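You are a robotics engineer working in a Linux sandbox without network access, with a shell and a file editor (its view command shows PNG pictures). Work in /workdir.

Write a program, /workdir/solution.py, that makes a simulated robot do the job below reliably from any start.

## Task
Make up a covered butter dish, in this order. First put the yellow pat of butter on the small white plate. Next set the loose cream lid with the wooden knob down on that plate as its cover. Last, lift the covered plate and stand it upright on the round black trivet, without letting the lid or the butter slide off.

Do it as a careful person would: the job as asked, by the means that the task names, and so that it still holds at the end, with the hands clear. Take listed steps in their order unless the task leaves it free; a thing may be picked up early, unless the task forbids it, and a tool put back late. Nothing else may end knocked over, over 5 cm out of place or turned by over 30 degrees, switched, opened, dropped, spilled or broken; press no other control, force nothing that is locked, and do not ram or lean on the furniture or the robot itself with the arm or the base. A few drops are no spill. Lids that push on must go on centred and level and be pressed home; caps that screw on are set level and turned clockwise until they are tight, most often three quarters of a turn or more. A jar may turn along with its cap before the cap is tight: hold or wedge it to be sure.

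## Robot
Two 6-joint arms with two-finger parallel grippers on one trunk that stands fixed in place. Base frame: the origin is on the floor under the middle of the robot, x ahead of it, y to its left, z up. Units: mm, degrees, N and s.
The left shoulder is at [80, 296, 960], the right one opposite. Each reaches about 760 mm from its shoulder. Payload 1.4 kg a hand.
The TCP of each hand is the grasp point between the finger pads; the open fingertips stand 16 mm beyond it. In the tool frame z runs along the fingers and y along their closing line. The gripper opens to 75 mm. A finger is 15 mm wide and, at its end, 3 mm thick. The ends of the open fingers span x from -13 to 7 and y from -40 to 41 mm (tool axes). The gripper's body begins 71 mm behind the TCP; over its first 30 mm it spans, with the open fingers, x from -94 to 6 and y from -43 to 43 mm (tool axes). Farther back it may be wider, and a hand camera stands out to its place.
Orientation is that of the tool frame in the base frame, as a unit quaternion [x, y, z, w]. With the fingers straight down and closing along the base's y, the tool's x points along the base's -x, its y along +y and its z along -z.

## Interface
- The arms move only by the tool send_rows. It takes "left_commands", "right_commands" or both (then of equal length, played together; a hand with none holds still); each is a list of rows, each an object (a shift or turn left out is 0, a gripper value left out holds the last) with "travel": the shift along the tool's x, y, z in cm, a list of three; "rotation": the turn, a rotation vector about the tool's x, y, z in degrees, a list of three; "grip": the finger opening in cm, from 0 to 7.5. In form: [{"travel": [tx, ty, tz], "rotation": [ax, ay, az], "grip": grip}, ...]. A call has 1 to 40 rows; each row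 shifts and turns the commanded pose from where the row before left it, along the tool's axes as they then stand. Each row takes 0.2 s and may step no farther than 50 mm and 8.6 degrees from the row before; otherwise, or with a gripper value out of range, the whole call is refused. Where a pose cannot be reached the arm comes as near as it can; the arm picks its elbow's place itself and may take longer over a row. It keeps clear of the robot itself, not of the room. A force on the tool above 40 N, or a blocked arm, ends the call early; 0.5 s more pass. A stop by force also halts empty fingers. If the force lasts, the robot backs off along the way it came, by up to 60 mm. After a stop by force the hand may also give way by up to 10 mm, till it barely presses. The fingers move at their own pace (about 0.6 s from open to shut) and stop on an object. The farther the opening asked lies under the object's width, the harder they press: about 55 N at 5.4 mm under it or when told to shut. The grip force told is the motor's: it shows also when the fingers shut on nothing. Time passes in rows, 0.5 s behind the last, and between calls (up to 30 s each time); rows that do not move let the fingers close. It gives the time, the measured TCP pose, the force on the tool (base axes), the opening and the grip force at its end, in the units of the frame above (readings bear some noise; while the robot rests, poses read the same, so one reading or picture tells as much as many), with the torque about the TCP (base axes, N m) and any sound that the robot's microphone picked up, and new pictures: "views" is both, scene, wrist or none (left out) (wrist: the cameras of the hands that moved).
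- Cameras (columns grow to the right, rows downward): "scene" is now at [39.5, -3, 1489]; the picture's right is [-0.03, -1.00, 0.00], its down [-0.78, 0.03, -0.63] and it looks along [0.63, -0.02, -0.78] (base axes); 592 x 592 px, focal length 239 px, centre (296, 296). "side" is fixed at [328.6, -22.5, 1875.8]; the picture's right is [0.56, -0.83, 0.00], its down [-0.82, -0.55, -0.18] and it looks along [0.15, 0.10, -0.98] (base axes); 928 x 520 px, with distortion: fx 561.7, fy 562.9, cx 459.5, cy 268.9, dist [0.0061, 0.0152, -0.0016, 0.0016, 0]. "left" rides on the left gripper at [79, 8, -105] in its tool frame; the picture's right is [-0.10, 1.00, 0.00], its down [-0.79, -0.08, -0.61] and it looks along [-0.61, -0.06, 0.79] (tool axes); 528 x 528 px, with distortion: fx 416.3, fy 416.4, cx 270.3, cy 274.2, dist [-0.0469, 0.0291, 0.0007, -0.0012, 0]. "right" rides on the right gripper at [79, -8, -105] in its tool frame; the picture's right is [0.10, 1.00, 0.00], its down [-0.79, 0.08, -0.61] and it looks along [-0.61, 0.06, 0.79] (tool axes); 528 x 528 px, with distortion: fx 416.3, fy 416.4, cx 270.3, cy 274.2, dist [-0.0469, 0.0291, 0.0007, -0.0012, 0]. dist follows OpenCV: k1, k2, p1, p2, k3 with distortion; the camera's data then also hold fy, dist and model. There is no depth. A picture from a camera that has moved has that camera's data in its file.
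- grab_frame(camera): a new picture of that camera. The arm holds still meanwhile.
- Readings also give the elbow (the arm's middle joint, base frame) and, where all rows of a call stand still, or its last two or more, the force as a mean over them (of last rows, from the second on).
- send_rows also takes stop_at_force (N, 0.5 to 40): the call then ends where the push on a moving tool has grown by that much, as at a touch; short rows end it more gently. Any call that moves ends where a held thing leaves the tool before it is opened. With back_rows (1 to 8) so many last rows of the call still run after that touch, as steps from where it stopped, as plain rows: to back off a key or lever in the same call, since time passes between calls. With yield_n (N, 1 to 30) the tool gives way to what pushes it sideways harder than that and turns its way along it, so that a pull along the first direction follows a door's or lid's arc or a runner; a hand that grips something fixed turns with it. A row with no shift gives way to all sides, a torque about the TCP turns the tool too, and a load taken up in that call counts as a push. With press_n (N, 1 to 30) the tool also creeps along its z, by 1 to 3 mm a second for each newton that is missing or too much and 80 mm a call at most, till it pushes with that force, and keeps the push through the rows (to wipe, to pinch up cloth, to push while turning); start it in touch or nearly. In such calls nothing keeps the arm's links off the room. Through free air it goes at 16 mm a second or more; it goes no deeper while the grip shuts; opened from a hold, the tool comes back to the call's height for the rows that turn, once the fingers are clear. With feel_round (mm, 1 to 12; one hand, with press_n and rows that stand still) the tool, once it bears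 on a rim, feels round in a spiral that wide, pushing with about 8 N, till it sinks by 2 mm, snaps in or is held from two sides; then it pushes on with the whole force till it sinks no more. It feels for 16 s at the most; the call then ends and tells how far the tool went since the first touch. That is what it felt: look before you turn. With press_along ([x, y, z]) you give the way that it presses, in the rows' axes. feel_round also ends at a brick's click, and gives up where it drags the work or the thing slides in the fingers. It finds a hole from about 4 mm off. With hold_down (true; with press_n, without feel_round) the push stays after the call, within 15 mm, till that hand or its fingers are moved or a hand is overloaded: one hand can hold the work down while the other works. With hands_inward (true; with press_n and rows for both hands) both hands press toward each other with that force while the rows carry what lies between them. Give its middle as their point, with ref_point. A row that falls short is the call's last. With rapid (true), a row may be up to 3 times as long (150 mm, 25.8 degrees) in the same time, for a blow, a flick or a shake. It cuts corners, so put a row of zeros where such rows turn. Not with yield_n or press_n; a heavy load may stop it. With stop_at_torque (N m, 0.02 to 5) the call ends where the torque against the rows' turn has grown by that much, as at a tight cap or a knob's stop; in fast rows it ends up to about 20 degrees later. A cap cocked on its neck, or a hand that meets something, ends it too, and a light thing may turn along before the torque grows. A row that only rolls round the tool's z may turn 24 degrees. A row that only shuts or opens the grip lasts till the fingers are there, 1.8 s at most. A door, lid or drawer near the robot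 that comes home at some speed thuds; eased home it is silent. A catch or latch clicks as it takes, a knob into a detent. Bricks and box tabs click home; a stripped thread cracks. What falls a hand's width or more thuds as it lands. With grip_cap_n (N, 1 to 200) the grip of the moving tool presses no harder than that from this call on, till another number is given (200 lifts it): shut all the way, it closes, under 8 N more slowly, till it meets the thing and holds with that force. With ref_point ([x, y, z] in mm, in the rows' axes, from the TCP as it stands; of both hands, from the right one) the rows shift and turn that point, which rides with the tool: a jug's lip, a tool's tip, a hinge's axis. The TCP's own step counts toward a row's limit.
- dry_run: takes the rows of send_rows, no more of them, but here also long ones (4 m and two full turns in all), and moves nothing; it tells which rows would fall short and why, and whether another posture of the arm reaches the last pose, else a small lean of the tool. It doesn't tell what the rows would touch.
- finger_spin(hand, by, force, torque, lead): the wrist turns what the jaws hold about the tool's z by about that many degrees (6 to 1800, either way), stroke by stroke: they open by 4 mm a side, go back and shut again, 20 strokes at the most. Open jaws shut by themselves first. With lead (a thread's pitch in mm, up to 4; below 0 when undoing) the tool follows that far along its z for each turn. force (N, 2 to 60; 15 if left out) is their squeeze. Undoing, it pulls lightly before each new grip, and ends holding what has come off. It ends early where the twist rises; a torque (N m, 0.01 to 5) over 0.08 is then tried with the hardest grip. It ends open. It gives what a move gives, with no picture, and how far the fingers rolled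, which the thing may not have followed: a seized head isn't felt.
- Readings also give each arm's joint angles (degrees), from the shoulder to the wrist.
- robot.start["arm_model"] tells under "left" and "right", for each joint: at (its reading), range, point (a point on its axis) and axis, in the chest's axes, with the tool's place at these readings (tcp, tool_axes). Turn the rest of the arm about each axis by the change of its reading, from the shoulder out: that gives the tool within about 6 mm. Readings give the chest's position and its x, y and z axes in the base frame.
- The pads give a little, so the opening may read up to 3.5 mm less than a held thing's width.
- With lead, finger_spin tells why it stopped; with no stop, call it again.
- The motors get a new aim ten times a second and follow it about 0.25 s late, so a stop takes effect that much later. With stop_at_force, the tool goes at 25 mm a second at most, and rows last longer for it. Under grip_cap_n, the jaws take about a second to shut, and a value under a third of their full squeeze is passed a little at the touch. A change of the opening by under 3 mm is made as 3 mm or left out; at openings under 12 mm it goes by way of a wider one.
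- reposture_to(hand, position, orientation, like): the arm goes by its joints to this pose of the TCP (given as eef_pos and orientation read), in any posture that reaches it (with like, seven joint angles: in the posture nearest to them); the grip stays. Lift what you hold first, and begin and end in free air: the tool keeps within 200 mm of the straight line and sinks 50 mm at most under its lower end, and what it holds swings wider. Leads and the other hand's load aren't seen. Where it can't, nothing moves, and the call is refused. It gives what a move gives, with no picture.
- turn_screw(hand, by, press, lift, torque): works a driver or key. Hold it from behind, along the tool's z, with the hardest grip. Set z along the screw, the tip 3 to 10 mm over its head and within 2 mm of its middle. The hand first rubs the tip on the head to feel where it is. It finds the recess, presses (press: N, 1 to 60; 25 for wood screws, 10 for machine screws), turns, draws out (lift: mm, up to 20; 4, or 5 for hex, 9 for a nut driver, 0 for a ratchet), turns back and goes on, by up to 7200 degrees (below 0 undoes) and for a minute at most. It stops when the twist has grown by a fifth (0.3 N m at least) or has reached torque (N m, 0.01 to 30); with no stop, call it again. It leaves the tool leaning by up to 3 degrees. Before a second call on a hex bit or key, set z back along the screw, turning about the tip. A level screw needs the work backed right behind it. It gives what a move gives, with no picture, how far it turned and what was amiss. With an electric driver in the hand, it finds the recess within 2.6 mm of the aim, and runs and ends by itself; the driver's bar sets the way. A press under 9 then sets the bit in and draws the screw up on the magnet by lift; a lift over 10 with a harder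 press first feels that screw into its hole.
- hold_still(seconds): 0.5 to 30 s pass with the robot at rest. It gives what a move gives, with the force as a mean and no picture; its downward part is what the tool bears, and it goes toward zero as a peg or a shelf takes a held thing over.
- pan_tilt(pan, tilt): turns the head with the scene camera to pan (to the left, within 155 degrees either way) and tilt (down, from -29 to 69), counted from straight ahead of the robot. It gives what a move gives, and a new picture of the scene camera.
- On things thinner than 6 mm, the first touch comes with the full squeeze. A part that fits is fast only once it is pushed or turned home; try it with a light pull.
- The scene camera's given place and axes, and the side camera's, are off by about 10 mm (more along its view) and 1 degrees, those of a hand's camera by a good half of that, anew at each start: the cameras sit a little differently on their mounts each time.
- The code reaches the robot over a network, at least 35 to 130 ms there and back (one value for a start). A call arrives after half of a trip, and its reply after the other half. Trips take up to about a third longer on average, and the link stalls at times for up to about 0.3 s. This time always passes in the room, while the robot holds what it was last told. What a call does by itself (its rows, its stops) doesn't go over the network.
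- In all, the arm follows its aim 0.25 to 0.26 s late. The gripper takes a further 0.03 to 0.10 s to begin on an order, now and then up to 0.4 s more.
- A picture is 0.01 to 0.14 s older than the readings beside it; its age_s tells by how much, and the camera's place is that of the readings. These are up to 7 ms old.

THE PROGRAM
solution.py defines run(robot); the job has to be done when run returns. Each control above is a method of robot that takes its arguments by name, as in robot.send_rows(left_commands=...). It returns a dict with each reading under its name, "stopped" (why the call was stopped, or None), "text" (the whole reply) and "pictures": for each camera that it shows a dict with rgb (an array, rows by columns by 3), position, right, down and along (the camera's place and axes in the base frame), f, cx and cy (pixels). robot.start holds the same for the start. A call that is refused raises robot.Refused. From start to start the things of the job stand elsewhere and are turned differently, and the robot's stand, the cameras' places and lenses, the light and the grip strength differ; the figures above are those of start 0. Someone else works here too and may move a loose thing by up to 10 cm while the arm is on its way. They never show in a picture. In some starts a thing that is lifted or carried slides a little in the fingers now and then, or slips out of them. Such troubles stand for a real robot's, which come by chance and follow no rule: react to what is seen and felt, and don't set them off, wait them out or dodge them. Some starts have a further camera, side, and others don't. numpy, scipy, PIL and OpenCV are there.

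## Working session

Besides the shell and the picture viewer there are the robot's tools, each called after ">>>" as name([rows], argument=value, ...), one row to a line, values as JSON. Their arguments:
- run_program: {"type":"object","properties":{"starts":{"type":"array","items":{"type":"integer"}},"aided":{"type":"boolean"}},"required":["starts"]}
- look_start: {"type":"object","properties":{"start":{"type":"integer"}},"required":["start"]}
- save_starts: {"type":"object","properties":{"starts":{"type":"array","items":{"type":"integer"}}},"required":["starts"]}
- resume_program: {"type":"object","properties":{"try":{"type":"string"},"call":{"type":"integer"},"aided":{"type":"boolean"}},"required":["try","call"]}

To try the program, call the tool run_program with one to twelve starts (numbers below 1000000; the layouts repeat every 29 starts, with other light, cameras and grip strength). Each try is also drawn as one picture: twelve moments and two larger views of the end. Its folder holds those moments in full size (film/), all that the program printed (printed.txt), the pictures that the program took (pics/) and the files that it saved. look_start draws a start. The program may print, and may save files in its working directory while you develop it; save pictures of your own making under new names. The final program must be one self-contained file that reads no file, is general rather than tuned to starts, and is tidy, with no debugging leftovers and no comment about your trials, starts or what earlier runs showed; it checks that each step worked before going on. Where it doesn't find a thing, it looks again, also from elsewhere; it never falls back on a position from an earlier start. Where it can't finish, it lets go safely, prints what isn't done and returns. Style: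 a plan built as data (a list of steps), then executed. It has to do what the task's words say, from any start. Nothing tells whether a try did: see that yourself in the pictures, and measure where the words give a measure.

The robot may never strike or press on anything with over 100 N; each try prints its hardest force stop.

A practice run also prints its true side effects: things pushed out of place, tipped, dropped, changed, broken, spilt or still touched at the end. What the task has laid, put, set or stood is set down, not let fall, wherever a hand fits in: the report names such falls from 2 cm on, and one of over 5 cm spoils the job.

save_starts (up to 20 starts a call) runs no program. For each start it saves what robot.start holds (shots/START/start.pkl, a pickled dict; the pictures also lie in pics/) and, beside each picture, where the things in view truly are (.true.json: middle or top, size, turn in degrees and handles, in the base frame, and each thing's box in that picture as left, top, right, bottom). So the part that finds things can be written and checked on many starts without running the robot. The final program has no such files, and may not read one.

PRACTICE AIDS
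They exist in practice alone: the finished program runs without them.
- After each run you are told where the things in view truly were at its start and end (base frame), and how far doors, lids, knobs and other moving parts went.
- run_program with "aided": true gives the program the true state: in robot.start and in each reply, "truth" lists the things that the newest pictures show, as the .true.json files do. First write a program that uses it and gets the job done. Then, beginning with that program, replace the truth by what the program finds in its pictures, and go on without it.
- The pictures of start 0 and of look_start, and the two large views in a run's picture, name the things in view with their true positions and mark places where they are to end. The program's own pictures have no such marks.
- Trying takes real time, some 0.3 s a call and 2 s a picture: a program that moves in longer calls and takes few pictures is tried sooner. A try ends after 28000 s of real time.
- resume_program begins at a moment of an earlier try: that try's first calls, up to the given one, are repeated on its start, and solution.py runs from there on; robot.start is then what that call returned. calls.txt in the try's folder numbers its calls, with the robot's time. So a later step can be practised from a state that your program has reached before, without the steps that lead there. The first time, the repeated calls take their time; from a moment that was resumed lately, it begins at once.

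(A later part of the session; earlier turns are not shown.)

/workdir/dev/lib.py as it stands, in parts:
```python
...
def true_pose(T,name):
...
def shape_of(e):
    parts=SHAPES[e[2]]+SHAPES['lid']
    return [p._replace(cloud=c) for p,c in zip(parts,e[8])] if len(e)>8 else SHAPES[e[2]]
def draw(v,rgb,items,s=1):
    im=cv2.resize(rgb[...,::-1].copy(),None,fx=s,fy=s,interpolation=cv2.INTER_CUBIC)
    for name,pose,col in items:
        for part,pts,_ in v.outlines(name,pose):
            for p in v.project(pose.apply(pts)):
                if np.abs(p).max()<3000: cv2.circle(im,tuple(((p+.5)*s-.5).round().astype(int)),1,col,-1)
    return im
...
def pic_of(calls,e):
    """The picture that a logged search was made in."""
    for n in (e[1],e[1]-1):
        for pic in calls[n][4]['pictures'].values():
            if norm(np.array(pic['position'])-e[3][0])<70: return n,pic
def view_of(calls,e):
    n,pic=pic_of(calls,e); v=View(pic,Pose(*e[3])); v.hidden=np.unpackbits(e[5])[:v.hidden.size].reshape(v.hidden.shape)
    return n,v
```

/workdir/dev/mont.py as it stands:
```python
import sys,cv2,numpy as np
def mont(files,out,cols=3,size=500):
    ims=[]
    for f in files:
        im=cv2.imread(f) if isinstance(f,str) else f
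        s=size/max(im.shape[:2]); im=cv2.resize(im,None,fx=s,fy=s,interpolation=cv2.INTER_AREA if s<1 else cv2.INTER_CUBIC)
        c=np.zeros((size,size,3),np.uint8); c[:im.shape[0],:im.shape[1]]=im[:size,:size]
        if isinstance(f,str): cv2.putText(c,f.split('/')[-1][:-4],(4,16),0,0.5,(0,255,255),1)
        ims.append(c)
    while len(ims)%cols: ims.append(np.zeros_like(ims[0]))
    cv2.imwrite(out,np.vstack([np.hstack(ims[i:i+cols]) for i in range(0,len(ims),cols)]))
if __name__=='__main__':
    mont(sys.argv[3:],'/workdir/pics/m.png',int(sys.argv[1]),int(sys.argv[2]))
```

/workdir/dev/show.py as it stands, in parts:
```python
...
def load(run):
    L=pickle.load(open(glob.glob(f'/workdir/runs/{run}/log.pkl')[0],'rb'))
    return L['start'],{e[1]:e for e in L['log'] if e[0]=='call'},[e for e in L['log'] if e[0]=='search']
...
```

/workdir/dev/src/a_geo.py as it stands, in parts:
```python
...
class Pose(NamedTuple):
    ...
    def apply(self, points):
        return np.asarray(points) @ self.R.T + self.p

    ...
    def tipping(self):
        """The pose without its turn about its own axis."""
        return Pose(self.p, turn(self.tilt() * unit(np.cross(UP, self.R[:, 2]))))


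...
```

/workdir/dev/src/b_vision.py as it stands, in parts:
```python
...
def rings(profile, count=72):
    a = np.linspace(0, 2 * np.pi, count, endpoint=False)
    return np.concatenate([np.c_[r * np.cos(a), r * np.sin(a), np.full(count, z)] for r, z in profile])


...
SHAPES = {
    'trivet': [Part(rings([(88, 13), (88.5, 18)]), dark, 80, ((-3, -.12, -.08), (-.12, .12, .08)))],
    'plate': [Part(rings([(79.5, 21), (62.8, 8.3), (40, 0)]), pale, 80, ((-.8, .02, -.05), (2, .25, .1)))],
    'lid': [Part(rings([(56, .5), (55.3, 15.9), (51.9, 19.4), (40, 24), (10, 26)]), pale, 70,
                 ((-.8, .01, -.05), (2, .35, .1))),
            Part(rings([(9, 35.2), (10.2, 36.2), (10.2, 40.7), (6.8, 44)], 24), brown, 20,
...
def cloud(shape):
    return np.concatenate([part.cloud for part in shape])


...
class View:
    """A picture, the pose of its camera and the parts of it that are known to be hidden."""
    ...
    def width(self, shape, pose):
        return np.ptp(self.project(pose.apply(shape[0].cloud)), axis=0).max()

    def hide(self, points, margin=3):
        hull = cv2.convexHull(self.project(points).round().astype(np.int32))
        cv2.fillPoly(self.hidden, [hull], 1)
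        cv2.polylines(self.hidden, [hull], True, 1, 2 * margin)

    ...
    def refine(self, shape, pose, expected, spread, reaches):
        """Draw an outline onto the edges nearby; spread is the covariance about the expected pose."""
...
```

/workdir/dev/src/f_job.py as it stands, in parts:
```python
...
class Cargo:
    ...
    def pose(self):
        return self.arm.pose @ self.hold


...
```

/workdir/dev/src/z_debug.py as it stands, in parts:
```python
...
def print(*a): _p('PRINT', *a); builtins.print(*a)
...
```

```bash
cd /workdir/dev; cat > x1.py <<'E'
from show import *
def truth_at(calls,n):
    t=calls[n][4].get('truth'); return {x['name']:x for x in t} if t else {}
rows=[]
for run in sorted(glob.glob('/workdir/runs/01[01]_*')):
    run=run.split('/')[-1]; st,calls,S=load(run)
    for e in S:
        if e[2]!='plate' or len(e[8])!=3 or len(e[6])!=1: continue
        n,v=view_of(calls,e); T=truth_at(calls,n)
        if calls[n][2]!='grab_frame': continue
        tp,tl=true_pose(T,'plate'),true_pose(T,'lid')
        if tp is None or tl is None: continue
        shape=shape_of(e); pose=Pose(*e[4][0][0]); sc=e[4][0][1]
        off=shape[1].cloud.mean(0)-SHAPES['lid'][0].cloud.mean(0)
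        w=v.width(shape,pose)
        if w<150: continue
        seat=Pose(off,np.eye(3))
        g=max(2,round(min(w/25,8)))
        R=[round(g*s) if round(g*s)>2 else 2 for s in (1.8,1.2,.8,.5,.3,.2)]
        lid=v.refine(SHAPES['lid'],pose@seat,pose@seat,np.diag([5,5,3,1.5,1.5,.1])**2,R)
        v.hide(lid.pose.apply(cloud(SHAPES['lid'])),3)
        pl=v.refine(SHAPES['plate'],pose,pose,np.diag([5,5,3,1.5,1.5,.1])**2,R)
        true=(tl.p-tp.p)[:2]
        print(run,n,f'w{w:.0f} rigid {sc:.2f} lid {lid.score:.2f} plate {pl.score:.2f} true',true,'chart-true',(pose.R@off)[:2]-true,'sep-true',(lid.pose.p-pl.pose.p)-(tl.p-tp.p), 'tilt',T['side plate'].get('tilt'))
E
python x1.py | sed 's/  */ /g' | cut -c1-150
```

```text
011_start10 89 w313 rigid 0.44 lid 0.78 plate 0.77 true [ 0. -4.] chart-true [-1.82 2.85] sep-true [ 0.5 -0.46 2.09] tilt 0
011_start10 95 w154 rigid 0.58 lid 0.79 plate 0.80 true [-1. -6.] chart-true [2.39 0.62] sep-true [ 2.02 -1.95 0.53] tilt 0
011_start10 98 w260 rigid 0.58 lid 0.71 plate 0.77 true [-2. -5.] chart-true [ 2.97 -0.87] sep-true [ 4.02 -0.73 1.06] tilt 0
011_start10 102 w328 rigid 0.53 lid 0.47 plate 0.76 true [-2. -5.] chart-true [ 3.5 -0.94] sep-true [ 2.36 -1.27 0.53] tilt 0
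011_start10 105 w354 rigid 0.50 lid 0.43 plate 0.70 true [-2. -5.] chart-true [ 3.68 -1.31] sep-true [ 4.23 -0.73 0.01] tilt 0
011_start10 108 w387 rigid 0.47 lid 0.39 plate 0.70 true [-2. -5.] chart-true [ 3.57 -2.03] sep-true [ 6.38 -0.63 -0.39] tilt 0
011_start10 112 w390 rigid 0.52 lid 0.53 plate 0.61 true [-2. -6.] chart-true [ 3.09 -2.13] sep-true [ 4.72 -3.62 -2.36] tilt 1
011_start10 115 w383 rigid 0.44 lid 0.50 plate 0.59 true [-3. -5.] chart-true [ 3.39 -3.2 ] sep-true [ 4.1 -6.7 -1.48] tilt 0
011_start10 118 w390 rigid 0.42 lid 0.35 plate 0.42 true [-2. -5.] chart-true [ 1.33 -2.55] sep-true [ 2.08 -4.35 -1.94] tilt 0
011_start10 121 w376 rigid 0.43 lid 0.47 plate 0.63 true [-2. -5.] chart-true [ 1.37 -3.45] sep-true [ 3.15 -7.24 -3.3 ] tilt 2
011_start10 124 w381 rigid 0.42 lid 0.41 plate 0.54 true [-2. -4.] chart-true [ 0.89 -3.6 ] sep-true [ 1.56 -6.27 -1.67] tilt 3
011_start10 131 w375 rigid 0.43 lid 0.47 plate 0.55 true [-2. -5.] chart-true [ 1.29 -3.12] sep-true [ 2.11 -5.26 -0.71] tilt 3
011_start10 140 w258 rigid 0.52 lid 0.62 plate 0.80 true [-3. -4.] chart-true [ 1.68 -4.01] sep-true [ 4.6 -1.69 0.08] tilt 0
011_start14 139 w284 rigid 0.60 lid 0.86 plate 0.79 true [ 1. -1.] chart-true [ 0.46 -0.92] sep-true [ 1.44 -0.57 0.75] tilt 0
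011_start14 148 w239 rigid 0.64 lid 0.78 plate 0.71 true [-1. 1.] chart-true [ 4.28 -1.06] sep-true [ 3.82 -0.45 0.58] tilt 0
011_start14 152 w296 rigid 0.54 lid 0.63 plate 0.58 true [-1. 1.] chart-true [ 4.81 -1.97] sep-true [ 5.11 -1.04 -0.14] tilt 0
011_start14 158 w328 rigid 0.48 lid 0.59 plate 0.59 true [-1. 2.] chart-true [ 4.16 -4.4 ] sep-true [ 2.56 -1.07 0.39] tilt 0
011_start14 163 w345 rigid 0.41 lid 0.57 plate 0.72 true [-1. 2.] chart-true [ 5.17 -3.84] sep-true [ 7.9 0.53 -0.67] tilt 0
011_start14 168 w378 rigid 0.34 lid 0.29 plate 0.54 true [6. 1.] chart-true [-11.43 -4.72] sep-true [-12.8 -5.23 -1.23] tilt 16
011_start14 171 w372 rigid 0.31 lid 0.20 plate 0.51 true [8. 0.] chart-true [-13.27 -3.26] sep-true [-17.89 -1.16 1.54] tilt 19
011_start14 174 w354 rigid 0.29 lid 0.32 plate 0.30 true [10. 1.] chart-true [-12.89 -2.21] sep-true [-10.39 -4.29 2.61] tilt 21
011_start14 179 w354 rigid 0.28 lid 0.28 plate 0.30 true [9. 1.] chart-true [-13.95 -2.75] sep-true [-15.59 -3.81 1.92] tilt 18
011_start14 181 w359 rigid 0.32 lid 0.31 plate 0.14 true [6. 2.] chart-true [-9.48 -4.76] sep-true [-11.5 -1.08 -0.38] tilt 12
011_start14 183 w373 rigid 0.30 lid 0.24 plate 0.60 true [10. 0.] chart-true [-15.54 -4.15] sep-true [-19.54 -6.99 -0.96] tilt 18
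011_start14 187 w366 rigid 0.37 lid 0.46 plate 0.71 true [4. 2.] chart-true [-6.78 -2.76] sep-true [ 0.83 -0.84 -1.83] tilt 4
011_start14 194 w250 rigid 0.56 lid 0.78 plate 0.53 true [1. 2.] chart-true [-6. -2.85] sep-true [-7.03 -4.21 2.55] tilt 0
011_start14 201 w250 rigid 0.69 lid 0.79 plate 0.73 true [0. 4.] chart-true [ 3.15 -0.76] sep-true [ 3.05 -0.83 0.51] tilt 0
011_start14 206 w299 rigid 0.49 lid 0.63 plate 0.61 true [0. 4.] chart-true [ 5.57 -0.43] sep-true [ 1.61 -0.82 2.09] tilt 0
011_start14 211 w332 rigid 0.42 lid 0.56 plate 0.60 true [-1. 4.] chart-true [ 6.66 -1.64] sep-true [ 2.43 -0.17 0.42] tilt 0
011_start14 216 w355 rigid 0.42 lid 0.55 plate 0.64 true [-1. 5.] chart-true [ 6.81 -1.13] sep-true [1.81 0.39 1.35] tilt 0
011_start14 219 w357 rigid 0.47 lid 0.55 plate 0.63 true [-1. 4.] chart-true [6.12 0.44] sep-true [3.28 0.85 0.1 ] tilt 1
011_start14 221 w365 rigid 0.41 lid 0.45 plate 0.69 true [-1. 4.] chart-true [ 7.01 -0.77] sep-true [ 5.76 -0.41 -1.4 ] tilt 2
011_start14 223 w362 rigid 0.45 lid 0.55 plate 0.67 true [-1. 5.] chart-true [ 6.59 -2.13] sep-true [ 3.61 -1.12 -0.24] tilt 1
011_start14 226 w365 rigid 0.45 lid 0.47 plate 0.66 true [0. 5.] chart-true [ 6.13 -2.41] sep-true [ 4.46 -1.87 -1.29] tilt 1
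011_start14 233 w243 rigid 0.49 lid 0.69 plate 0.71 true [0. 5.] chart-true [ 5.88 -2.09] sep-true [ 4.88 -0.53 0.47] tilt 0
011_start14 238 w249 rigid 0.63 lid 0.74 plate 0.75 true [-1. 5.] chart-true [ 2.97 -0.43] sep-true [ 4.44 -1.18 0.1 ] tilt 0
011_start14 242 w305 rigid 0.50 lid 0.58 plate 0.63 true [-1. 5.] chart-true [3.86 0.47] sep-true [ 3.14 -0.23 1.32] tilt 0
011_start14 247 w323 rigid 0.52 lid 0.52 plate 0.68 true [-1. 5.] chart-true [4.31 1.24] sep-true [ 1.48 -0.96 1.41] tilt 0
011_start14 250 w350 rigid 0.51 lid 0.45 plate 0.65 true [-1. 5.] chart-true [3.22 0.97] sep-true [ 1.06 -0.23 1.59] tilt 0
011_start14 255 w360 rigid 0.40 lid 0.48 plate 0.68 true [-2. 4.] chart-true [2.98 0.46] sep-true [ 2.39 -0.23 0.72] tilt 1
011_start14 257 w359 rigid 0.44 lid 0.48 plate 0.60 true [-2. 5.] chart-true [ 2.98 -0.08] sep-true [ 1.34 -0.43 0.34] tilt 1
011_start14 259 w363 rigid 0.43 lid 0.44 plate 0.64 true [-1. 5.] chart-true [ 2.41 -0.07] sep-true [ 0.87 -0.69 0.03] tilt 1
011_start14 265 w249 rigid 0.56 lid 0.67 plate 0.77 true [-2. 4.] chart-true [2.75 1.12] sep-true [ 4.71 -0.11 0.42] tilt 0
011_start14 270 w246 rigid 0.60 lid 0.72 plate 0.77 true [-3. 4.] chart-true [3.32 0.21] sep-true [ 4.78 -0.66 1.33] tilt 0
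011_start14 274 w300 rigid 0.51 lid 0.59 plate 0.64 true [-3. 4.] chart-true [4.03 0.3 ] sep-true [2.54 0.17 1.33] tilt 0
011_start14 277 w326 rigid 0.54 lid 0.52 plate 0.66 true [-3. 4.] chart-true [3.4 0.73] sep-true [ 1.25 -0.37 1.95] tilt 0
011_start14 280 w355 rigid 0.41 lid 0.47 plate 0.67 true [-3. 4.] chart-true [2.9 0.82] sep-true [ 3.56 -0.93 0.1 ] tilt 0
011_start14 284 w359 rigid 0.46 lid 0.50 plate 0.63 true [-3. 3.] chart-true [2.61 1.61] sep-true [ 4.01 -0.78 1.29] tilt 1
011_start14 286 w363 rigid 0.50 lid 0.49 plate 0.60 true [-2. 4.] chart-true [2.17 1.51] sep-true [1.22 0.08 0.89] tilt 2
011_start14 289 w359 rigid 0.45 lid 0.48 plate 0.67 true [-1. 4.] chart-true [2.42 1.48] sep-true [ 0.98 -0.25 0.23] tilt 4
011_start14 295 w247 rigid 0.62 lid 0.77 plate 0.50 true [-2. 4.] chart-true [2.59 1.73] sep-true [ 4.6 2.22 -0.91] tilt 0
011_start14 300 w242 rigid 0.63 lid 0.68 plate 0.61 true [-3. 4.] chart-true [ 3.32 -0.54] sep-true [ 4.97 0.54 -0.08] tilt 0
011_start14 304 w299 rigid 0.56 lid 0.57 plate 0.55 true [-3. 4.] chart-true [ 3.74 -0.42] sep-true [ 3.19 0.5 -1.57] tilt 0
011_start14 311 w322 rigid 0.52 lid 0.51 plate 0.54 true [-3. 3.] chart-true [3.43 1.46] sep-true [1.52 1.89 0.14] tilt 0
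011_start14 315 w355 rigid 0.44 lid 0.47 plate 0.59 true [-3. 3.] chart-true [3.43 0.47] sep-true [ 2.32 -0.22 -0.87] tilt 0
011_start14 320 w360 rigid 0.47 lid 0.47 plate 0.60 true [-4. 4.] chart-true [ 3.55 -0.59] sep-true [ 3.71 -0.22 -0.92] tilt 1
011_start14 322 w363 rigid 0.50 lid 0.50 plate 0.70 true [-4. 4.] chart-true [ 3.38 -0.36] sep-true [ 2.78 -0.94 0.86] tilt 1
011_start14 324 w357 rigid 0.47 lid 0.49 plate 0.53 true [-4. 4.] chart-true [ 3.09 -0.19] sep-true [ 5.98 0.17 -0.81] tilt 1
011_start14 330 w247 rigid 0.60 lid 0.75 plate 0.71 true [-3. 4.] chart-true [ 2.03 -0.18] sep-true [ 3.39 -1.49 0.5 ] tilt 0
011_start14 335 w244 rigid 0.60 lid 0.68 plate 0.77 true [-3. 4.] chart-true [ 2.61 -0.95] sep-true [ 3.92 -1.24 0.44] tilt 0
011_start14 339 w303 rigid 0.50 lid 0.52 plate 0.65 true [-3. 4.] chart-true [ 3.33 -0.58] sep-true [ 3.21 -0.56 0.75] tilt 0
011_start14 342 w328 rigid 0.43 lid 0.44 plate 0.63 true [-3. 4.] chart-true [3.26 0.31] sep-true [ 1.99 -1.09 0.88] tilt 0
011_start14 346 w352 rigid 0.44 lid 0.40 plate 0.66 true [-3. 4.] chart-true [3.64 0.93] sep-true [ 2.6 -1.38 -0.13] tilt 0
011_start14 352 w359 rigid 0.51 lid 0.45 plate 0.70 true [-4. 3.] chart-true [3.06 0.58] sep-true [ 1.35 -0.48 -0.22] tilt 2
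011_start14 354 w358 rigid 0.40 lid 0.42 plate 0.48 true [-4. 4.] chart-true [1.76 0.58] sep-true [ 7.29 3.96 -2.49] tilt 2
011_start14 356 w359 rigid 0.47 lid 0.44 plate 0.63 true [-3. 3.] chart-true [2.74 0.78] sep-true [ 1.32 -0.25 0.51] tilt 3
011_start14 362 w245 rigid 0.60 lid 0.73 plate 0.71 true [-4. 3.] chart-true [2.42 1.29] sep-true [ 4.37 -0.43 0.68] tilt 0
011_start14 367 w240 rigid 0.59 lid 0.68 plate 0.73 true [-4. 3.] chart-true [ 2.86 -0.24] sep-true [ 4.52 -0.44 0.37] tilt 0
011_start14 371 w304 rigid 0.50 lid 0.47 plate 0.62 true [-4. 3.] chart-true [ 3.46 -0.15] sep-true [3.08 0.19 1.52] tilt 0
011_start14 376 w326 rigid 0.43 lid 0.42 plate 0.62 true [-4. 3.] chart-true [3.48 0.26] sep-true [0.88 0.13 1.08] tilt 0
011_start14 379 w362 rigid 0.50 lid 0.48 plate 0.71 true [-4. 3.] chart-true [ 2.66 -0.06] sep-true [ 4.85 0.11 -0.44] tilt 0
011_start14 383 w372 rigid 0.43 lid 0.45 plate 0.66 true [-4. 3.] chart-true [3.36 0.28] sep-true [ 3.75 -0.59 -0.09] tilt 1
011_start14 385 w364 rigid 0.44 lid 0.39 plate 0.67 true [-4. 5.] chart-true [ 3.8 -0.51] sep-true [ 6.48 -1.5 0.59] tilt 3
011_start14 390 w363 rigid 0.42 lid 0.51 plate 0.69 true [-5. 5.] chart-true [ 4.66 -1.02] sep-true [ 5.53 -2.54 -0.97] tilt 2
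011_start14 398 w245 rigid 0.61 lid 0.70 plate 0.62 true [-3. 3.] chart-true [2.45 1.45] sep-true [ 5.27 2.85 -0.88] tilt 0
011_start14 403 w243 rigid 0.59 lid 0.68 plate 0.59 true [-3. 3.] chart-true [2.18 0.55] sep-true [ 5.05 3.56 -1.4 ] tilt 0
011_start14 407 w303 rigid 0.50 lid 0.50 plate 0.57 true [-3. 3.] chart-true [2.88 0.56] sep-true [ 3.09 0.4 -2.22] tilt 0
011_start14 412 w325 rigid 0.50 lid 0.56 plate 0.57 true [-3. 3.] chart-true [2.42 1.82] sep-true [2.45 1.17 1.15] tilt 0
011_start14 415 w353 rigid 0.46 lid 0.42 plate 0.63 true [-3. 3.] chart-true [2.43 2.38] sep-true [ 1.75 -0.14 0.8 ] tilt 0
011_start14 420 w360 rigid 0.52 lid 0.51 plate 0.68 true [-4. 3.] chart-true [3.08 2.93] sep-true [ 4.79 3.17 -0.02] tilt 2
011_start14 422 w370 rigid 0.53 lid 0.48 plate 0.69 true [-4. 2.] chart-true [2.82 4.26] sep-true [ 7.08 7.59 -3.75] tilt 1
011_start14 425 w360 rigid 0.49 lid 0.54 plate 0.49 true [-4. 2.] chart-true [2.48 4.02] sep-true [ 5.85 4.17 -2.21] tilt 1
011_start14 433 w243 rigid 0.56 lid 0.76 plate 0.70 true [-4. 3.] chart-true [2.6 3.15] sep-true [ 4.5 -1.56 1.27] tilt 0
011_start14 438 w242 rigid 0.60 lid 0.70 plate 0.72 true [-4. 3.] chart-true [ 2.95 -0.34] sep-true [ 4.02 -1.22 0.04] tilt 0
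011_start14 442 w302 rigid 0.46 lid 0.53 plate 0.65 true [-4. 2.] chart-true [3.36 0.42] sep-true [4.49 0.1 1.09] tilt 0
011_start14 445 w326 rigid 0.45 lid 0.44 plate 0.65 true [-4. 2.] chart-true [2.64 1.22] sep-true [1.01 0.08 1.6 ] tilt 0
011_start14 451 w356 rigid 0.47 lid 0.39 plate 0.66 true [-4. 3.] chart-true [2.25 0.19] sep-true [ 1.44 -0.74 -0.52] tilt 0
011_start14 455 w360 rigid 0.44 lid 0.47 plate 0.70 true [-5. 2.] chart-true [2.27 0.58] sep-true [ 1.59 -0.39 1.2 ] tilt 3
011_start14 457 w359 rigid 0.44 lid 0.52 plate 0.58 true [-5. 3.] chart-true [1.54 0.1 ] sep-true [4.31 0.31 0.29] tilt 3
011_start14 459 w361 rigid 0.40 lid 0.50 plate 0.42 true [-3. 3.] chart-true [ 0.81 -0.25] sep-true [-3.33 1.19 -1.86] tilt 1
011_start14 466 w244 rigid 0.51 lid 0.68 plate 0.65 true [-4. 2.] chart-true [0.9 1.07] sep-true [ 2.06 -1.07 1.51] tilt 0
011_start17 92 w318 rigid 0.61 lid 0.84 plate 0.63 true [ 6. -3.] chart-true [-2.67 0.07] sep-true [ 1.15 -1.31 0.14] tilt 0
011_start17 101 w241 rigid 0.63 lid 0.81 plate 0.82 true [ 7. -3.] chart-true [ 0.58 -1.38] sep-true [ 4.2 -0.05 -0.09] tilt 0
011_start17 105 w301 rigid 0.56 lid 0.70 plate 0.65 true [ 7. -3.] chart-true [-0.23 -1.88] sep-true [ 3.26 -0.53 0.2 ] tilt 0
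011_start17 108 w327 rigid 0.51 lid 0.62 plate 0.50 true [ 7. -3.] chart-true [-1.04 -2.71] sep-true [-0.02 0.56 1.66] tilt 0
011_start17 111 w360 rigid 0.43 lid 0.54 plate 0.45 true [ 7. -3.] chart-true [-1.78 -1.54] sep-true [-0.74 0.23 -0.74] tilt 0
011_start17 114 w356 rigid 0.46 lid 0.54 plate 0.49 true [ 8. -3.] chart-true [-1.67 -1.96] sep-true [-3.78 -3.06 -1.71] tilt 3
011_start17 117 w354 rigid 0.48 lid 0.55 plate 0.52 true [ 8. -4.] chart-true [-2.68 -1.65] sep-true [-5.64 -3.52 -1.76] tilt 2
011_start17 120 w350 rigid 0.33 lid 0.41 plate 0.40 true [ 6. -5.] chart-true [-2.84 -1.35] sep-true [-4.51 1.42 -0.41] tilt 3
011_start17 123 w350 rigid 0.39 lid 0.53 plate 0.30 true [ 6. -6.] chart-true [-2.39 -1.13] sep-true [-4.97 -4.42 -3.19] tilt 3
011_start17 126 w350 rigid 0.48 lid 0.56 plate 0.45 true [ 5. -6.] chart-true [-1.24 -0.77] sep-true [-6.59 -0.62 -2.88] tilt 2
011_start17 135 w243 rigid 0.54 lid 0.68 plate 0.72 true [ 6. -4.] chart-true [-2.51 -2.11] sep-true [ 2.78 -1.17 0.3 ] tilt 0
011_start17 141 w253 rigid 0.60 lid 0.66 plate 0.83 true [ 6. -4.] chart-true [ 4.62 -2.07] sep-true [ 4.26 -1.17 0.2 ] tilt 0
011_start17 145 w312 rigid 0.53 lid 0.57 plate 0.62 true [ 6. -4.] chart-true [ 7. -3.52] sep-true [ 5.98 -4. -1.18] tilt 0
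011_start17 148 w323 rigid 0.37 lid 0.49 plate 0.56 true [ 6. -4.] chart-true [ 9.28 -4.66] sep-true [ 1.23 -3.08 1.92] tilt 0
011_start17 154 w247 rigid 0.67 lid 0.70 plate 0.80 true [ 6. -4.] chart-true [ 7.52 -2.36] sep-true [ 5.67 -1.61 -0.54] tilt 0
011_start17 158 w310 rigid 0.48 lid 0.56 plate 0.62 true [ 6. -4.] chart-true [ 8.23 -2.36] sep-true [ 5.1 -1.96 -0.42] tilt 0
011_start17 162 w317 rigid 0.38 lid 0.53 plate 0.51 true [ 6. -4.] chart-true [ 9.22 -2.9 ] sep-true [ 3.96 -2.12 0.81] tilt 0
011_start17 168 w245 rigid 0.68 lid 0.67 plate 0.80 true [ 7. -3.] chart-true [ 7.16 -3.11] sep-true [ 5.57 -2.62 -0.56] tilt 0
011_start17 172 w307 rigid 0.57 lid 0.58 plate 0.64 true [ 7. -3.] chart-true [ 7.13 -3.07] sep-true [ 6.66 -2.18 -0.74] tilt 0
011_start17 175 w328 rigid 0.44 lid 0.55 plate 0.54 true [ 7. -3.] chart-true [ 7.53 -3.29] sep-true [ 6.63 -3.01 -1.29] tilt 0
011_start17 178 w355 rigid 0.50 lid 0.50 plate 0.51 true [ 7. -3.] chart-true [ 7.64 -3.31] sep-true [ 5.91 -1.36 -0.21] tilt 0
011_start17 183 w358 rigid 0.55 lid 0.57 plate 0.55 true [ 8. -4.] chart-true [ 6.42 -2.51] sep-true [ 5.3 -0.8 -0.95] tilt 4
011_start17 185 w359 rigid 0.56 lid 0.57 plate 0.49 true [ 7. -3.] chart-true [ 7.81 -1.41] sep-true [ 6.13 1.62 -1.65] tilt 2
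011_start17 187 w359 rigid 0.54 lid 0.52 plate 0.54 true [ 7. -2.] chart-true [ 7.82 -0.67] sep-true [ 6.2 2.59 -1.47] tilt 1
011_start17 189 w363 rigid 0.62 lid 0.61 plate 0.67 true [ 5. -1.] chart-true [ 9.6 -0.04] sep-true [ 9.79 -0.27 -0.65] tilt 3
011_start17 193 w363 rigid 0.54 lid 0.58 plate 0.48 true [ 6. -1.] chart-true [ 8.73 -0.1 ] sep-true [ 7.22 4.1 -1.93] tilt 2
011_start17 199 w252 rigid 0.79 lid 0.81 plate 0.77 true [ 7. -1.] chart-true [ 7.74 -0.29] sep-true [ 7.63 -0.13 -0.95] tilt 0
011_start17 243 w300 rigid 0.56 lid 0.79 plate 0.77 true [-6. 4.] chart-true [ 6.44 -4.57] sep-true [ 1.14 -0.35 1.77] tilt 0
011_start17 249 w153 rigid 0.56 lid 0.69 plate 0.76 true [-6. 4.] chart-true [ 4.37 -0.68] sep-true [ 3.46 -2.79 -0.07] tilt 0
011_start17 252 w245 rigid 0.59 lid 0.82 plate 0.78 true [-6. 4.] chart-true [ 4.13 -1.06] sep-true [5.47 0.01 0.06] tilt 0
011_start17 256 w303 rigid 0.49 lid 0.77 plate 0.66 true [-6. 4.] chart-true [ 4.35 -0.92] sep-true [ 3.94 -0.5 0.82] tilt 0
011_start17 261 w329 rigid 0.46 lid 0.73 plate 0.62 true [-6. 4.] chart-true [ 4.5 -0.83] sep-true [ 3.06 -0.12 -0.04] tilt 0
011_start17 264 w356 rigid 0.47 lid 0.66 plate 0.58 true [-6. 4.] chart-true [ 4.64 -0.17] sep-true [ 2.12 -0.14 -0.1 ] tilt 0
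011_start17 269 w356 rigid 0.46 lid 0.46 plate 0.63 true [-4. 4.] chart-true [3.23 0.41] sep-true [ 2.64 1.11 -1.97] tilt 3
011_start17 272 w356 rigid 0.44 lid 0.42 plate 0.63 true [-4. 4.] chart-true [3.51 0.25] sep-true [ 4.14 1.51 -0.95] tilt 2
011_start17 275 w354 rigid 0.52 lid 0.56 plate 0.62 true [-5. 5.] chart-true [ 4.72 -1.14] sep-true [ 4.29 -0.1 -0.24] tilt 1
011_start17 278 w350 rigid 0.46 lid 0.46 plate 0.49 true [-4. 5.] chart-true [ 4.3 -0.96] sep-true [ 3.41 -0.14 -1.43] tilt 1
011_start17 284 w348 rigid 0.53 lid 0.51 plate 0.55 true [-5. 4.] chart-true [5.04 0.13] sep-true [ 4.47 -0.55 -0.92] tilt 1
011_start17 293 w240 rigid 0.50 lid 0.47 plate 0.80 true [-4. 4.] chart-true [3.96 0.02] sep-true [ 3.7 -1.61 0.01] tilt 0
011_start2 95 w274 rigid 0.79 lid 0.88 plate 0.85 true [-3. 0.] chart-true [ 2.73 -0.97] sep-true [ 2.05 -1.18 0.02] tilt 0
011_start2 101 w161 rigid 0.72 lid 0.67 plate 0.84 true [-3. 0.] chart-true [3.39 0.12] sep-true [ 0.28 -0.46 0.59] tilt 0
011_start2 104 w250 rigid 0.66 lid 0.82 plate 0.80 true [-3. 0.] chart-true [3.64 0.18] sep-true [ 5.09 0.14 -0.4 ] tilt 0
011_start2 108 w307 rigid 0.53 lid 0.68 plate 0.61 true [-3. 0.] chart-true [4.02 0.86] sep-true [3.72 0.21 0.96] tilt 0
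011_start2 111 w335 rigid 0.52 lid 0.63 plate 0.58 true [-3. 0.] chart-true [4.01 0.89] sep-true [2.28 0.3 0.98] tilt 0
011_start2 114 w365 rigid 0.51 lid 0.49 plate 0.65 true [-3. 0.] chart-true [3.91 0.75] sep-true [3.7 0.56 0.47] tilt 0
011_start2 118 w365 rigid 0.54 lid 0.52 plate 0.68 true [-3. 0.] chart-true [4.7 0.02] sep-true [ 6.93 2.56 -1.05] tilt 2
011_start2 121 w368 rigid 0.51 lid 0.57 plate 0.65 true [-2. -1.] chart-true [3.76 1.03] sep-true [ 3.28 2.37 -0.8 ] tilt 2
011_start2 124 w380 rigid 0.53 lid 0.59 plate 0.67 true [-2. -1.] chart-true [3.7 1.14] sep-true [ 6.87 1.81 -1.44] tilt 1
011_start2 127 w370 rigid 0.55 lid 0.58 plate 0.57 true [-4. 0.] chart-true [4.74 0.33] sep-true [5.65 1.28 0.19] tilt 1
011_start2 130 w373 rigid 0.51 lid 0.54 plate 0.70 true [-2. 1.] chart-true [ 3.8 -0.53] sep-true [ 5.02 0.66 -1.97] tilt 2
011_start2 137 w254 rigid 0.74 lid 0.81 plate 0.76 true [-4. 1.] chart-true [ 4.7 -0.3] sep-true [ 4.33 -0.37 0.76] tilt 0
011_start5 87 w270 rigid 0.77 lid 0.87 plate 0.85 true [-3. 0.] chart-true [ 1.58 -0.74] sep-true [ 2.41 -0.63 -0.15] tilt 0
011_start5 93 w164 rigid 0.70 lid 0.74 plate 0.69 true [-2. -1.] chart-true [2.1 0.3] sep-true [ 1.53 -0.88 -1.45] tilt 0
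011_start5 96 w246 rigid 0.59 lid 0.77 plate 0.77 true [-2. -1.] chart-true [2.39 0.58] sep-true [ 4.65 -0.12 -0.24] tilt 0
011_start5 100 w300 rigid 0.49 lid 0.64 plate 0.64 true [-2. -1.] chart-true [2.57 1.11] sep-true [ 4.08 -0.24 1.16] tilt 0
011_start5 105 w322 rigid 0.52 lid 0.63 plate 0.62 true [-2. -1.] chart-true [2.49 1.52] sep-true [1.42 0.32 0.34] tilt 0
011_start5 109 w349 rigid 0.45 lid 0.59 plate 0.61 true [-2. -1.] chart-true [2.27 1.34] sep-true [2.37 1.51 0.62] tilt 0
011_start5 112 w355 rigid 0.47 lid 0.49 plate 0.65 true [-1. -2.] chart-true [0.31 1.87] sep-true [-0.06 1. 0.94] tilt 1
011_start5 115 w351 rigid 0.45 lid 0.50 plate 0.59 true [-1. -2.] chart-true [-0.01 2.03] sep-true [0.43 0.27 0.9 ] tilt 1
011_start5 118 w348 rigid 0.44 lid 0.53 plate 0.49 true [-2. -1.] chart-true [1.06 1.04] sep-true [ 1.08 3.73 -1.28] tilt 0
011_start5 121 w345 rigid 0.42 lid 0.53 plate 0.49 true [-1. -1.] chart-true [0.31 1.53] sep-true [-0.17 6.6 -3.58] tilt 1
011_start5 124 w352 rigid 0.46 lid 0.58 plate 0.61 true [ 0. -3.] chart-true [-0.02 2.92] sep-true [0.87 2.33 0.2 ] tilt 3
011_start5 129 w354 rigid 0.48 lid 0.59 plate 0.61 true [-1. -2.] chart-true [0.36 2.22] sep-true [1.29 1.69 0.84] tilt 0
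011_start5 137 w242 rigid 0.58 lid 0.76 plate 0.74 true [-2. -2.] chart-true [0.87 2.27] sep-true [3.21 0.18 1.65] tilt 0
011_start8 87 w284 rigid 0.65 lid 0.83 plate 0.80 true [ 0. -5.] chart-true [1.04 1.19] sep-true [1.4 0.5 1.66] tilt 0
011_start8 96 w234 rigid 0.57 lid 0.77 plate 0.76 true [ 1. -3.] chart-true [ 1.93 -1.31] sep-true [ 3.71 -1.32 0.71] tilt 0
011_start8 100 w281 rigid 0.49 lid 0.67 plate 0.66 true [ 1. -3.] chart-true [ 1.3 -1.71] sep-true [ 5.48 -0.11 -0.61] tilt 0
011_start8 103 w307 rigid 0.51 lid 0.64 plate 0.60 true [ 1. -3.] chart-true [-0.05 -2.22] sep-true [ 1.05 -0.86 1.91] tilt 0
011_start8 106 w331 rigid 0.48 lid 0.58 plate 0.60 true [ 1. -3.] chart-true [-0.8 -2.76] sep-true [-0.67 -1.33 2.54] tilt 0
011_start8 109 w336 rigid 0.46 lid 0.53 plate 0.46 true [ 1. -3.] chart-true [-1.79 -2.99] sep-true [-6.53 -1.92 -0.32] tilt 2
011_start8 112 w338 rigid 0.48 lid 0.50 plate 0.49 true [ 1. -2.] chart-true [-1.9 -4.22] sep-true [-5.31 -5.14 -1.58] tilt 1
011_start8 115 w331 rigid 0.45 lid 0.55 plate 0.54 true [ 1. -3.] chart-true [-2.33 -3.08] sep-true [-2.02 -1.06 1.53] tilt 1
011_start8 118 w327 rigid 0.45 lid 0.55 plate 0.59 true [ 1. -3.] chart-true [-2.08 -3.5 ] sep-true [-9.4 -2.75 1.67] tilt 1
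011_start8 123 w327 rigid 0.42 lid 0.47 plate 0.57 true [ 1. -3.] chart-true [-2.19 -3.33] sep-true [-8.08 -2.75 1.32] tilt 1
011_start8 132 w235 rigid 0.47 lid 0.68 plate 0.72 true [ 1. -3.] chart-true [-2.25 -3.38] sep-true [ 1.62 -0.42 1.18] tilt 0
```

```bash
cd /workdir/dev; cat > x2.py <<'E'
from show import *
def truth_at(calls,n):
    t=calls[n][4].get('truth'); return {x['name']:x for x in t} if t else {}
D=[]
for run in sorted(glob.glob('/workdir/runs/011_*')):
    run=run.split('/')[-1]; st,calls,S=load(run)
    for e in S:
        if e[2]!='plate' or len(e[8])!=3 or len(e[6])!=1: continue
        n,v=view_of(calls,e); T=truth_at(calls,n)
        if calls[n][2]!='grab_frame': continue
        tp,tl=true_pose(T,'plate'),true_pose(T,'lid')
        if tp is None or tl is None: continue
        D.append(dict(run=run,n=n,pic=pic_of(calls,e)[1],cam=e[3],hidden=v.hidden,pose=e[4][0][0],score=e[4][0][1],off=tl.p-tp.p,tilt=T['side plate'].get('tilt'),tp=tp.p,seed=e[6][0]))
pickle.dump(D,open('dish.pkl','wb')); print(len(D))
ims=[]
for d in D:
    if (d['run'],d['n']) in [('011_start2',104),('011_start17',175),('011_start5',109),('011_start8',109)]:
        v=View(d['pic'],Pose(*d['cam'])); v.hidden=d['hidden']; pose=Pose(*d['pose'])
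        off=pose.R.T@d['off']
        shape=SHAPES['plate']+[p._replace(cloud=p.cloud+off) for p in SHAPES['lid']]
        f=v.refine(shape,pose,pose,np.diag([5,5,5,2,2,.1])**2,(10,6,4,3,2))
        print(d['run'],d['n'],f.score,d['off'])
        ims.append(draw(v,d['pic']['rgb'],[(shape,f.pose,(0,0,255))],2)[0:800,100:1000])
cv2.imwrite('/workdir/pics/m.png',np.vstack([np.hstack(ims[:2]),np.hstack(ims[2:])]))
E
python x2.py
```

```text
191
011_start17 175 0.34790404211825887 [ 7. -3. 14.]
011_start2 104 0.6814779141711044 [-3.  0. 14.]
011_start5 109 0.4703519819215991 [-2. -1. 14.]
011_start8 109 0.49769327574909134 [ 1. -3. 13.]
```

View /workdir/pics/m.png

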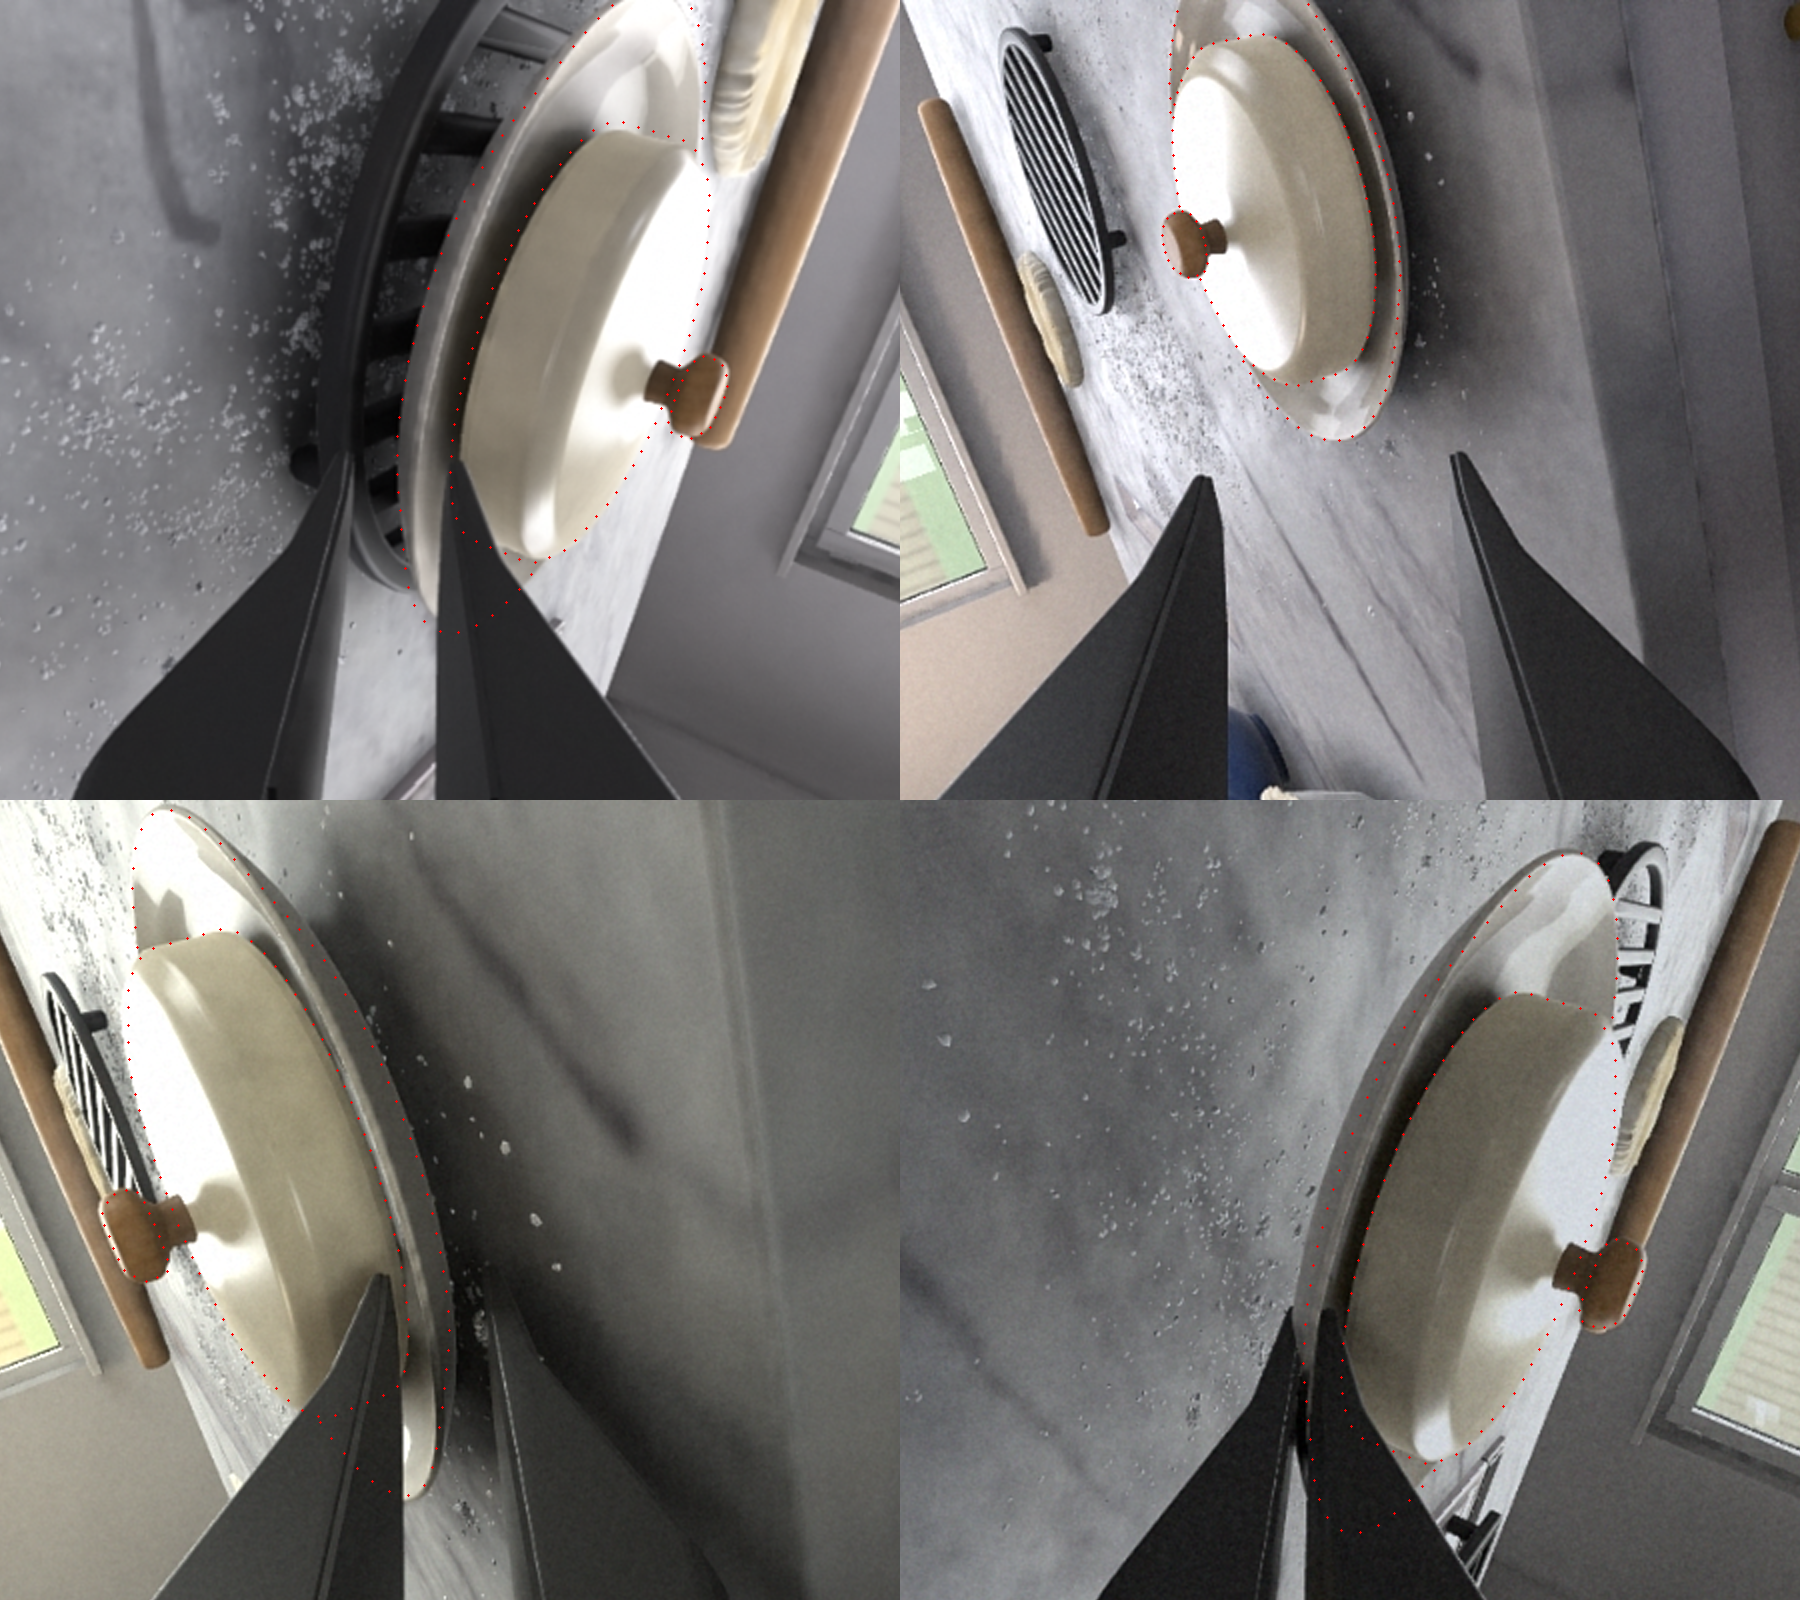

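```bash
cd /workdir/dev; cat > x3.py <<'E'
from lib import *
D=[d for d in pickle.load(open('dish.pkl','rb')) if (d['tilt'] or 0)<=4]
D=[d for i,d in enumerate(D) if d['run']!='011_start14' or i%3==0]
for d in D:
    d['v']=View(d['pic'],Pose(*d['cam'])); d['v'].hidden=d['hidden']; d['pose']=Pose(*d['pose']).tipping()
x0=dict(pr=79.5,pz=21,pr2=79,pz2=19.5,r2=62.8,z2=8.3,r3=40, l1=56,l1z=.5,l2=55.3,l2z=15.9,l3=51.9,l3z=19.4,l4z=24,l5z=26,k1=9,k1z=35.2,k2=10.2,k2z=36.2,k3z=40.7,k4=6.8,k4z=44)
def shapes(x):
    P=SHAPES['plate'][0]._replace(cloud=rings([(x['pr'],x['pz']),(x['pr2'],x['pz2']),(x['r2'],x['z2']),(x['r3'],0)]))
    L=SHAPES['lid'][0]._replace(cloud=rings([(x['l1'],x['l1z']),(x['l2'],x['l2z']),(x['l3'],x['l3z']),(40,x['l4z']),(10,x['l5z'])]))
    K=SHAPES['lid'][1]._replace(cloud=rings([(x['k1'],x['k1z']),(x['k2'],x['k2z']),(x['k2'],x['k3z']),(x['k4'],x['k4z'])],24))
    return P,L,K
SP=np.diag([5,5,5,2,2,.1])**2
def ev(x,R=(4,2),keep=False):
    P,L,K=shapes(x); out=[]
    for d in D:
        off=d['off']*[1,1,0]+[0,0,13.6]
        f=d['v'].refine([P,L._replace(cloud=L.cloud+off),K._replace(cloud=K.cloud+off)],d['pose'],d['pose'],SP,R); out.append(f.score)
        if keep: d['pose']=f.pose
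    return np.mean(out)
x=dict(x0); t=time.time(); print(len(D),ev(x,(12,8,6,4,3,2),True),time.time()-t,flush=True)
for it in range(7):
    h=[.8,.8,.6,.5,.4,.3,.3][it]; ev(x,(8,5,3,2),True); best=ev(x)
    for k in x:
        if k in('pr',): continue
        for s in (1,-1):
            y=dict(x); y[k]+=s*h*(3 if k in('r2','r3') else 1); e=ev(y)
            if e>best+3e-4: x,best=y,e; break
    print(it,round(best,3),{k:round(v,1) for k,v in x.items()},time.time()-t,flush=True)
E
nohup python x3.py > x3.txt 2>&1 &
sleep 200; cat x3.txt
```

```text
134 0.4930047996483464 1.958249807357788
0 0.534 {'pr': 79.5, 'pz': 20.2, 'pr2': 79.8, 'pz2': 18.7, 'r2': 65.2, 'z2': 9.1, 'r3': 40, 'l1': 55.2, 'l1z': 0.5, 'l2': 55.3, 'l2z': 15.9, 'l3': 52.7, 'l3z': 20.2, 'l4z': 23.2, 'l5z': 26, 'k1': 8.2, 'k1z': 35.2, 'k2': 10.2, 'k2z': 37.0, 'k3z': 40.7, 'k4': 6.8, 'k4z': 43.2} 26.71849036216736
1 0.572 {'pr': 79.5, 'pz': 20.2, 'pr2': 79.0, 'pz2': 18.7, 'r2': 67.6, 'z2': 9.9, 'r3': 40, 'l1': 55.2, 'l1z': 0.5, 'l2': 55.3, 'l2z': 15.9, 'l3': 51.9, 'l3z': 20.2, 'l4z': 23.2, 'l5z': 26, 'k1': 8.2, 'k1z': 35.2, 'k2': 10.2, 'k2z': 37.0, 'k3z': 40.7, 'k4': 7.6, 'k4z': 42.4} 53.72896766662598
2 0.595 {'pr': 79.5, 'pz': 19.6, 'pr2': 78.4, 'pz2': 18.7, 'r2': 69.4, 'z2': 10.5, 'r3': 40, 'l1': 55.2, 'l1z': 0.5, 'l2': 55.3, 'l2z': 15.9, 'l3': 51.3, 'l3z': 20.8, 'l4z': 23.2, 'l5z': 26, 'k1': 8.2, 'k1z': 35.2, 'k2': 10.2, 'k2z': 37.0, 'k3z': 41.3, 'k4': 8.2, 'k4z': 42.4} 81.93760561943054
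3 0.604 {'pr': 79.5, 'pz': 19.6, 'pr2': 78.4, 'pz2': 18.7, 'r2': 69.4, 'z2': 10.5, 'r3': 40, 'l1': 55.2, 'l1z': 0.5, 'l2': 55.3, 'l2z': 15.9, 'l3': 50.8, 'l3z': 20.8, 'l4z': 22.7, 'l5z': 26, 'k1': 8.2, 'k1z': 35.2, 'k2': 10.2, 'k2z': 37.0, 'k3z': 41.3, 'k4': 8.2, 'k4z': 42.4} 112.6331877708435
4 0.606 {'pr': 79.5, 'pz': 19.6, 'pr2': 78.4, 'pz2': 18.7, 'r2': 69.4, 'z2': 10.5, 'r3': 40, 'l1': 55.2, 'l1z': 0.5, 'l2': 55.3, 'l2z': 15.9, 'l3': 50.8, 'l3z': 20.8, 'l4z': 22.7, 'l5z': 26, 'k1': 8.2, 'k1z': 35.2, 'k2': 10.2, 'k2z': 37.0, 'k3z': 40.9, 'k4': 8.6, 'k4z': 42.4} 141.48477625846863
5 0.608 {'pr': 79.5, 'pz': 19.6, 'pr2': 78.7, 'pz2': 18.7, 'r2': 69.4, 'z2': 10.5, 'r3': 40, 'l1': 55.2, 'l1z': 0.5, 'l2': 55.0, 'l2z': 16.2, 'l3': 50.5, 'l3z': 20.8, 'l4z': 22.7, 'l5z': 26, 'k1': 8.2, 'k1z': 35.2, 'k2': 10.2, 'k2z': 37.0, 'k3z': 40.9, 'k4': 8.6, 'k4z': 42.4} 170.47389221191406
```

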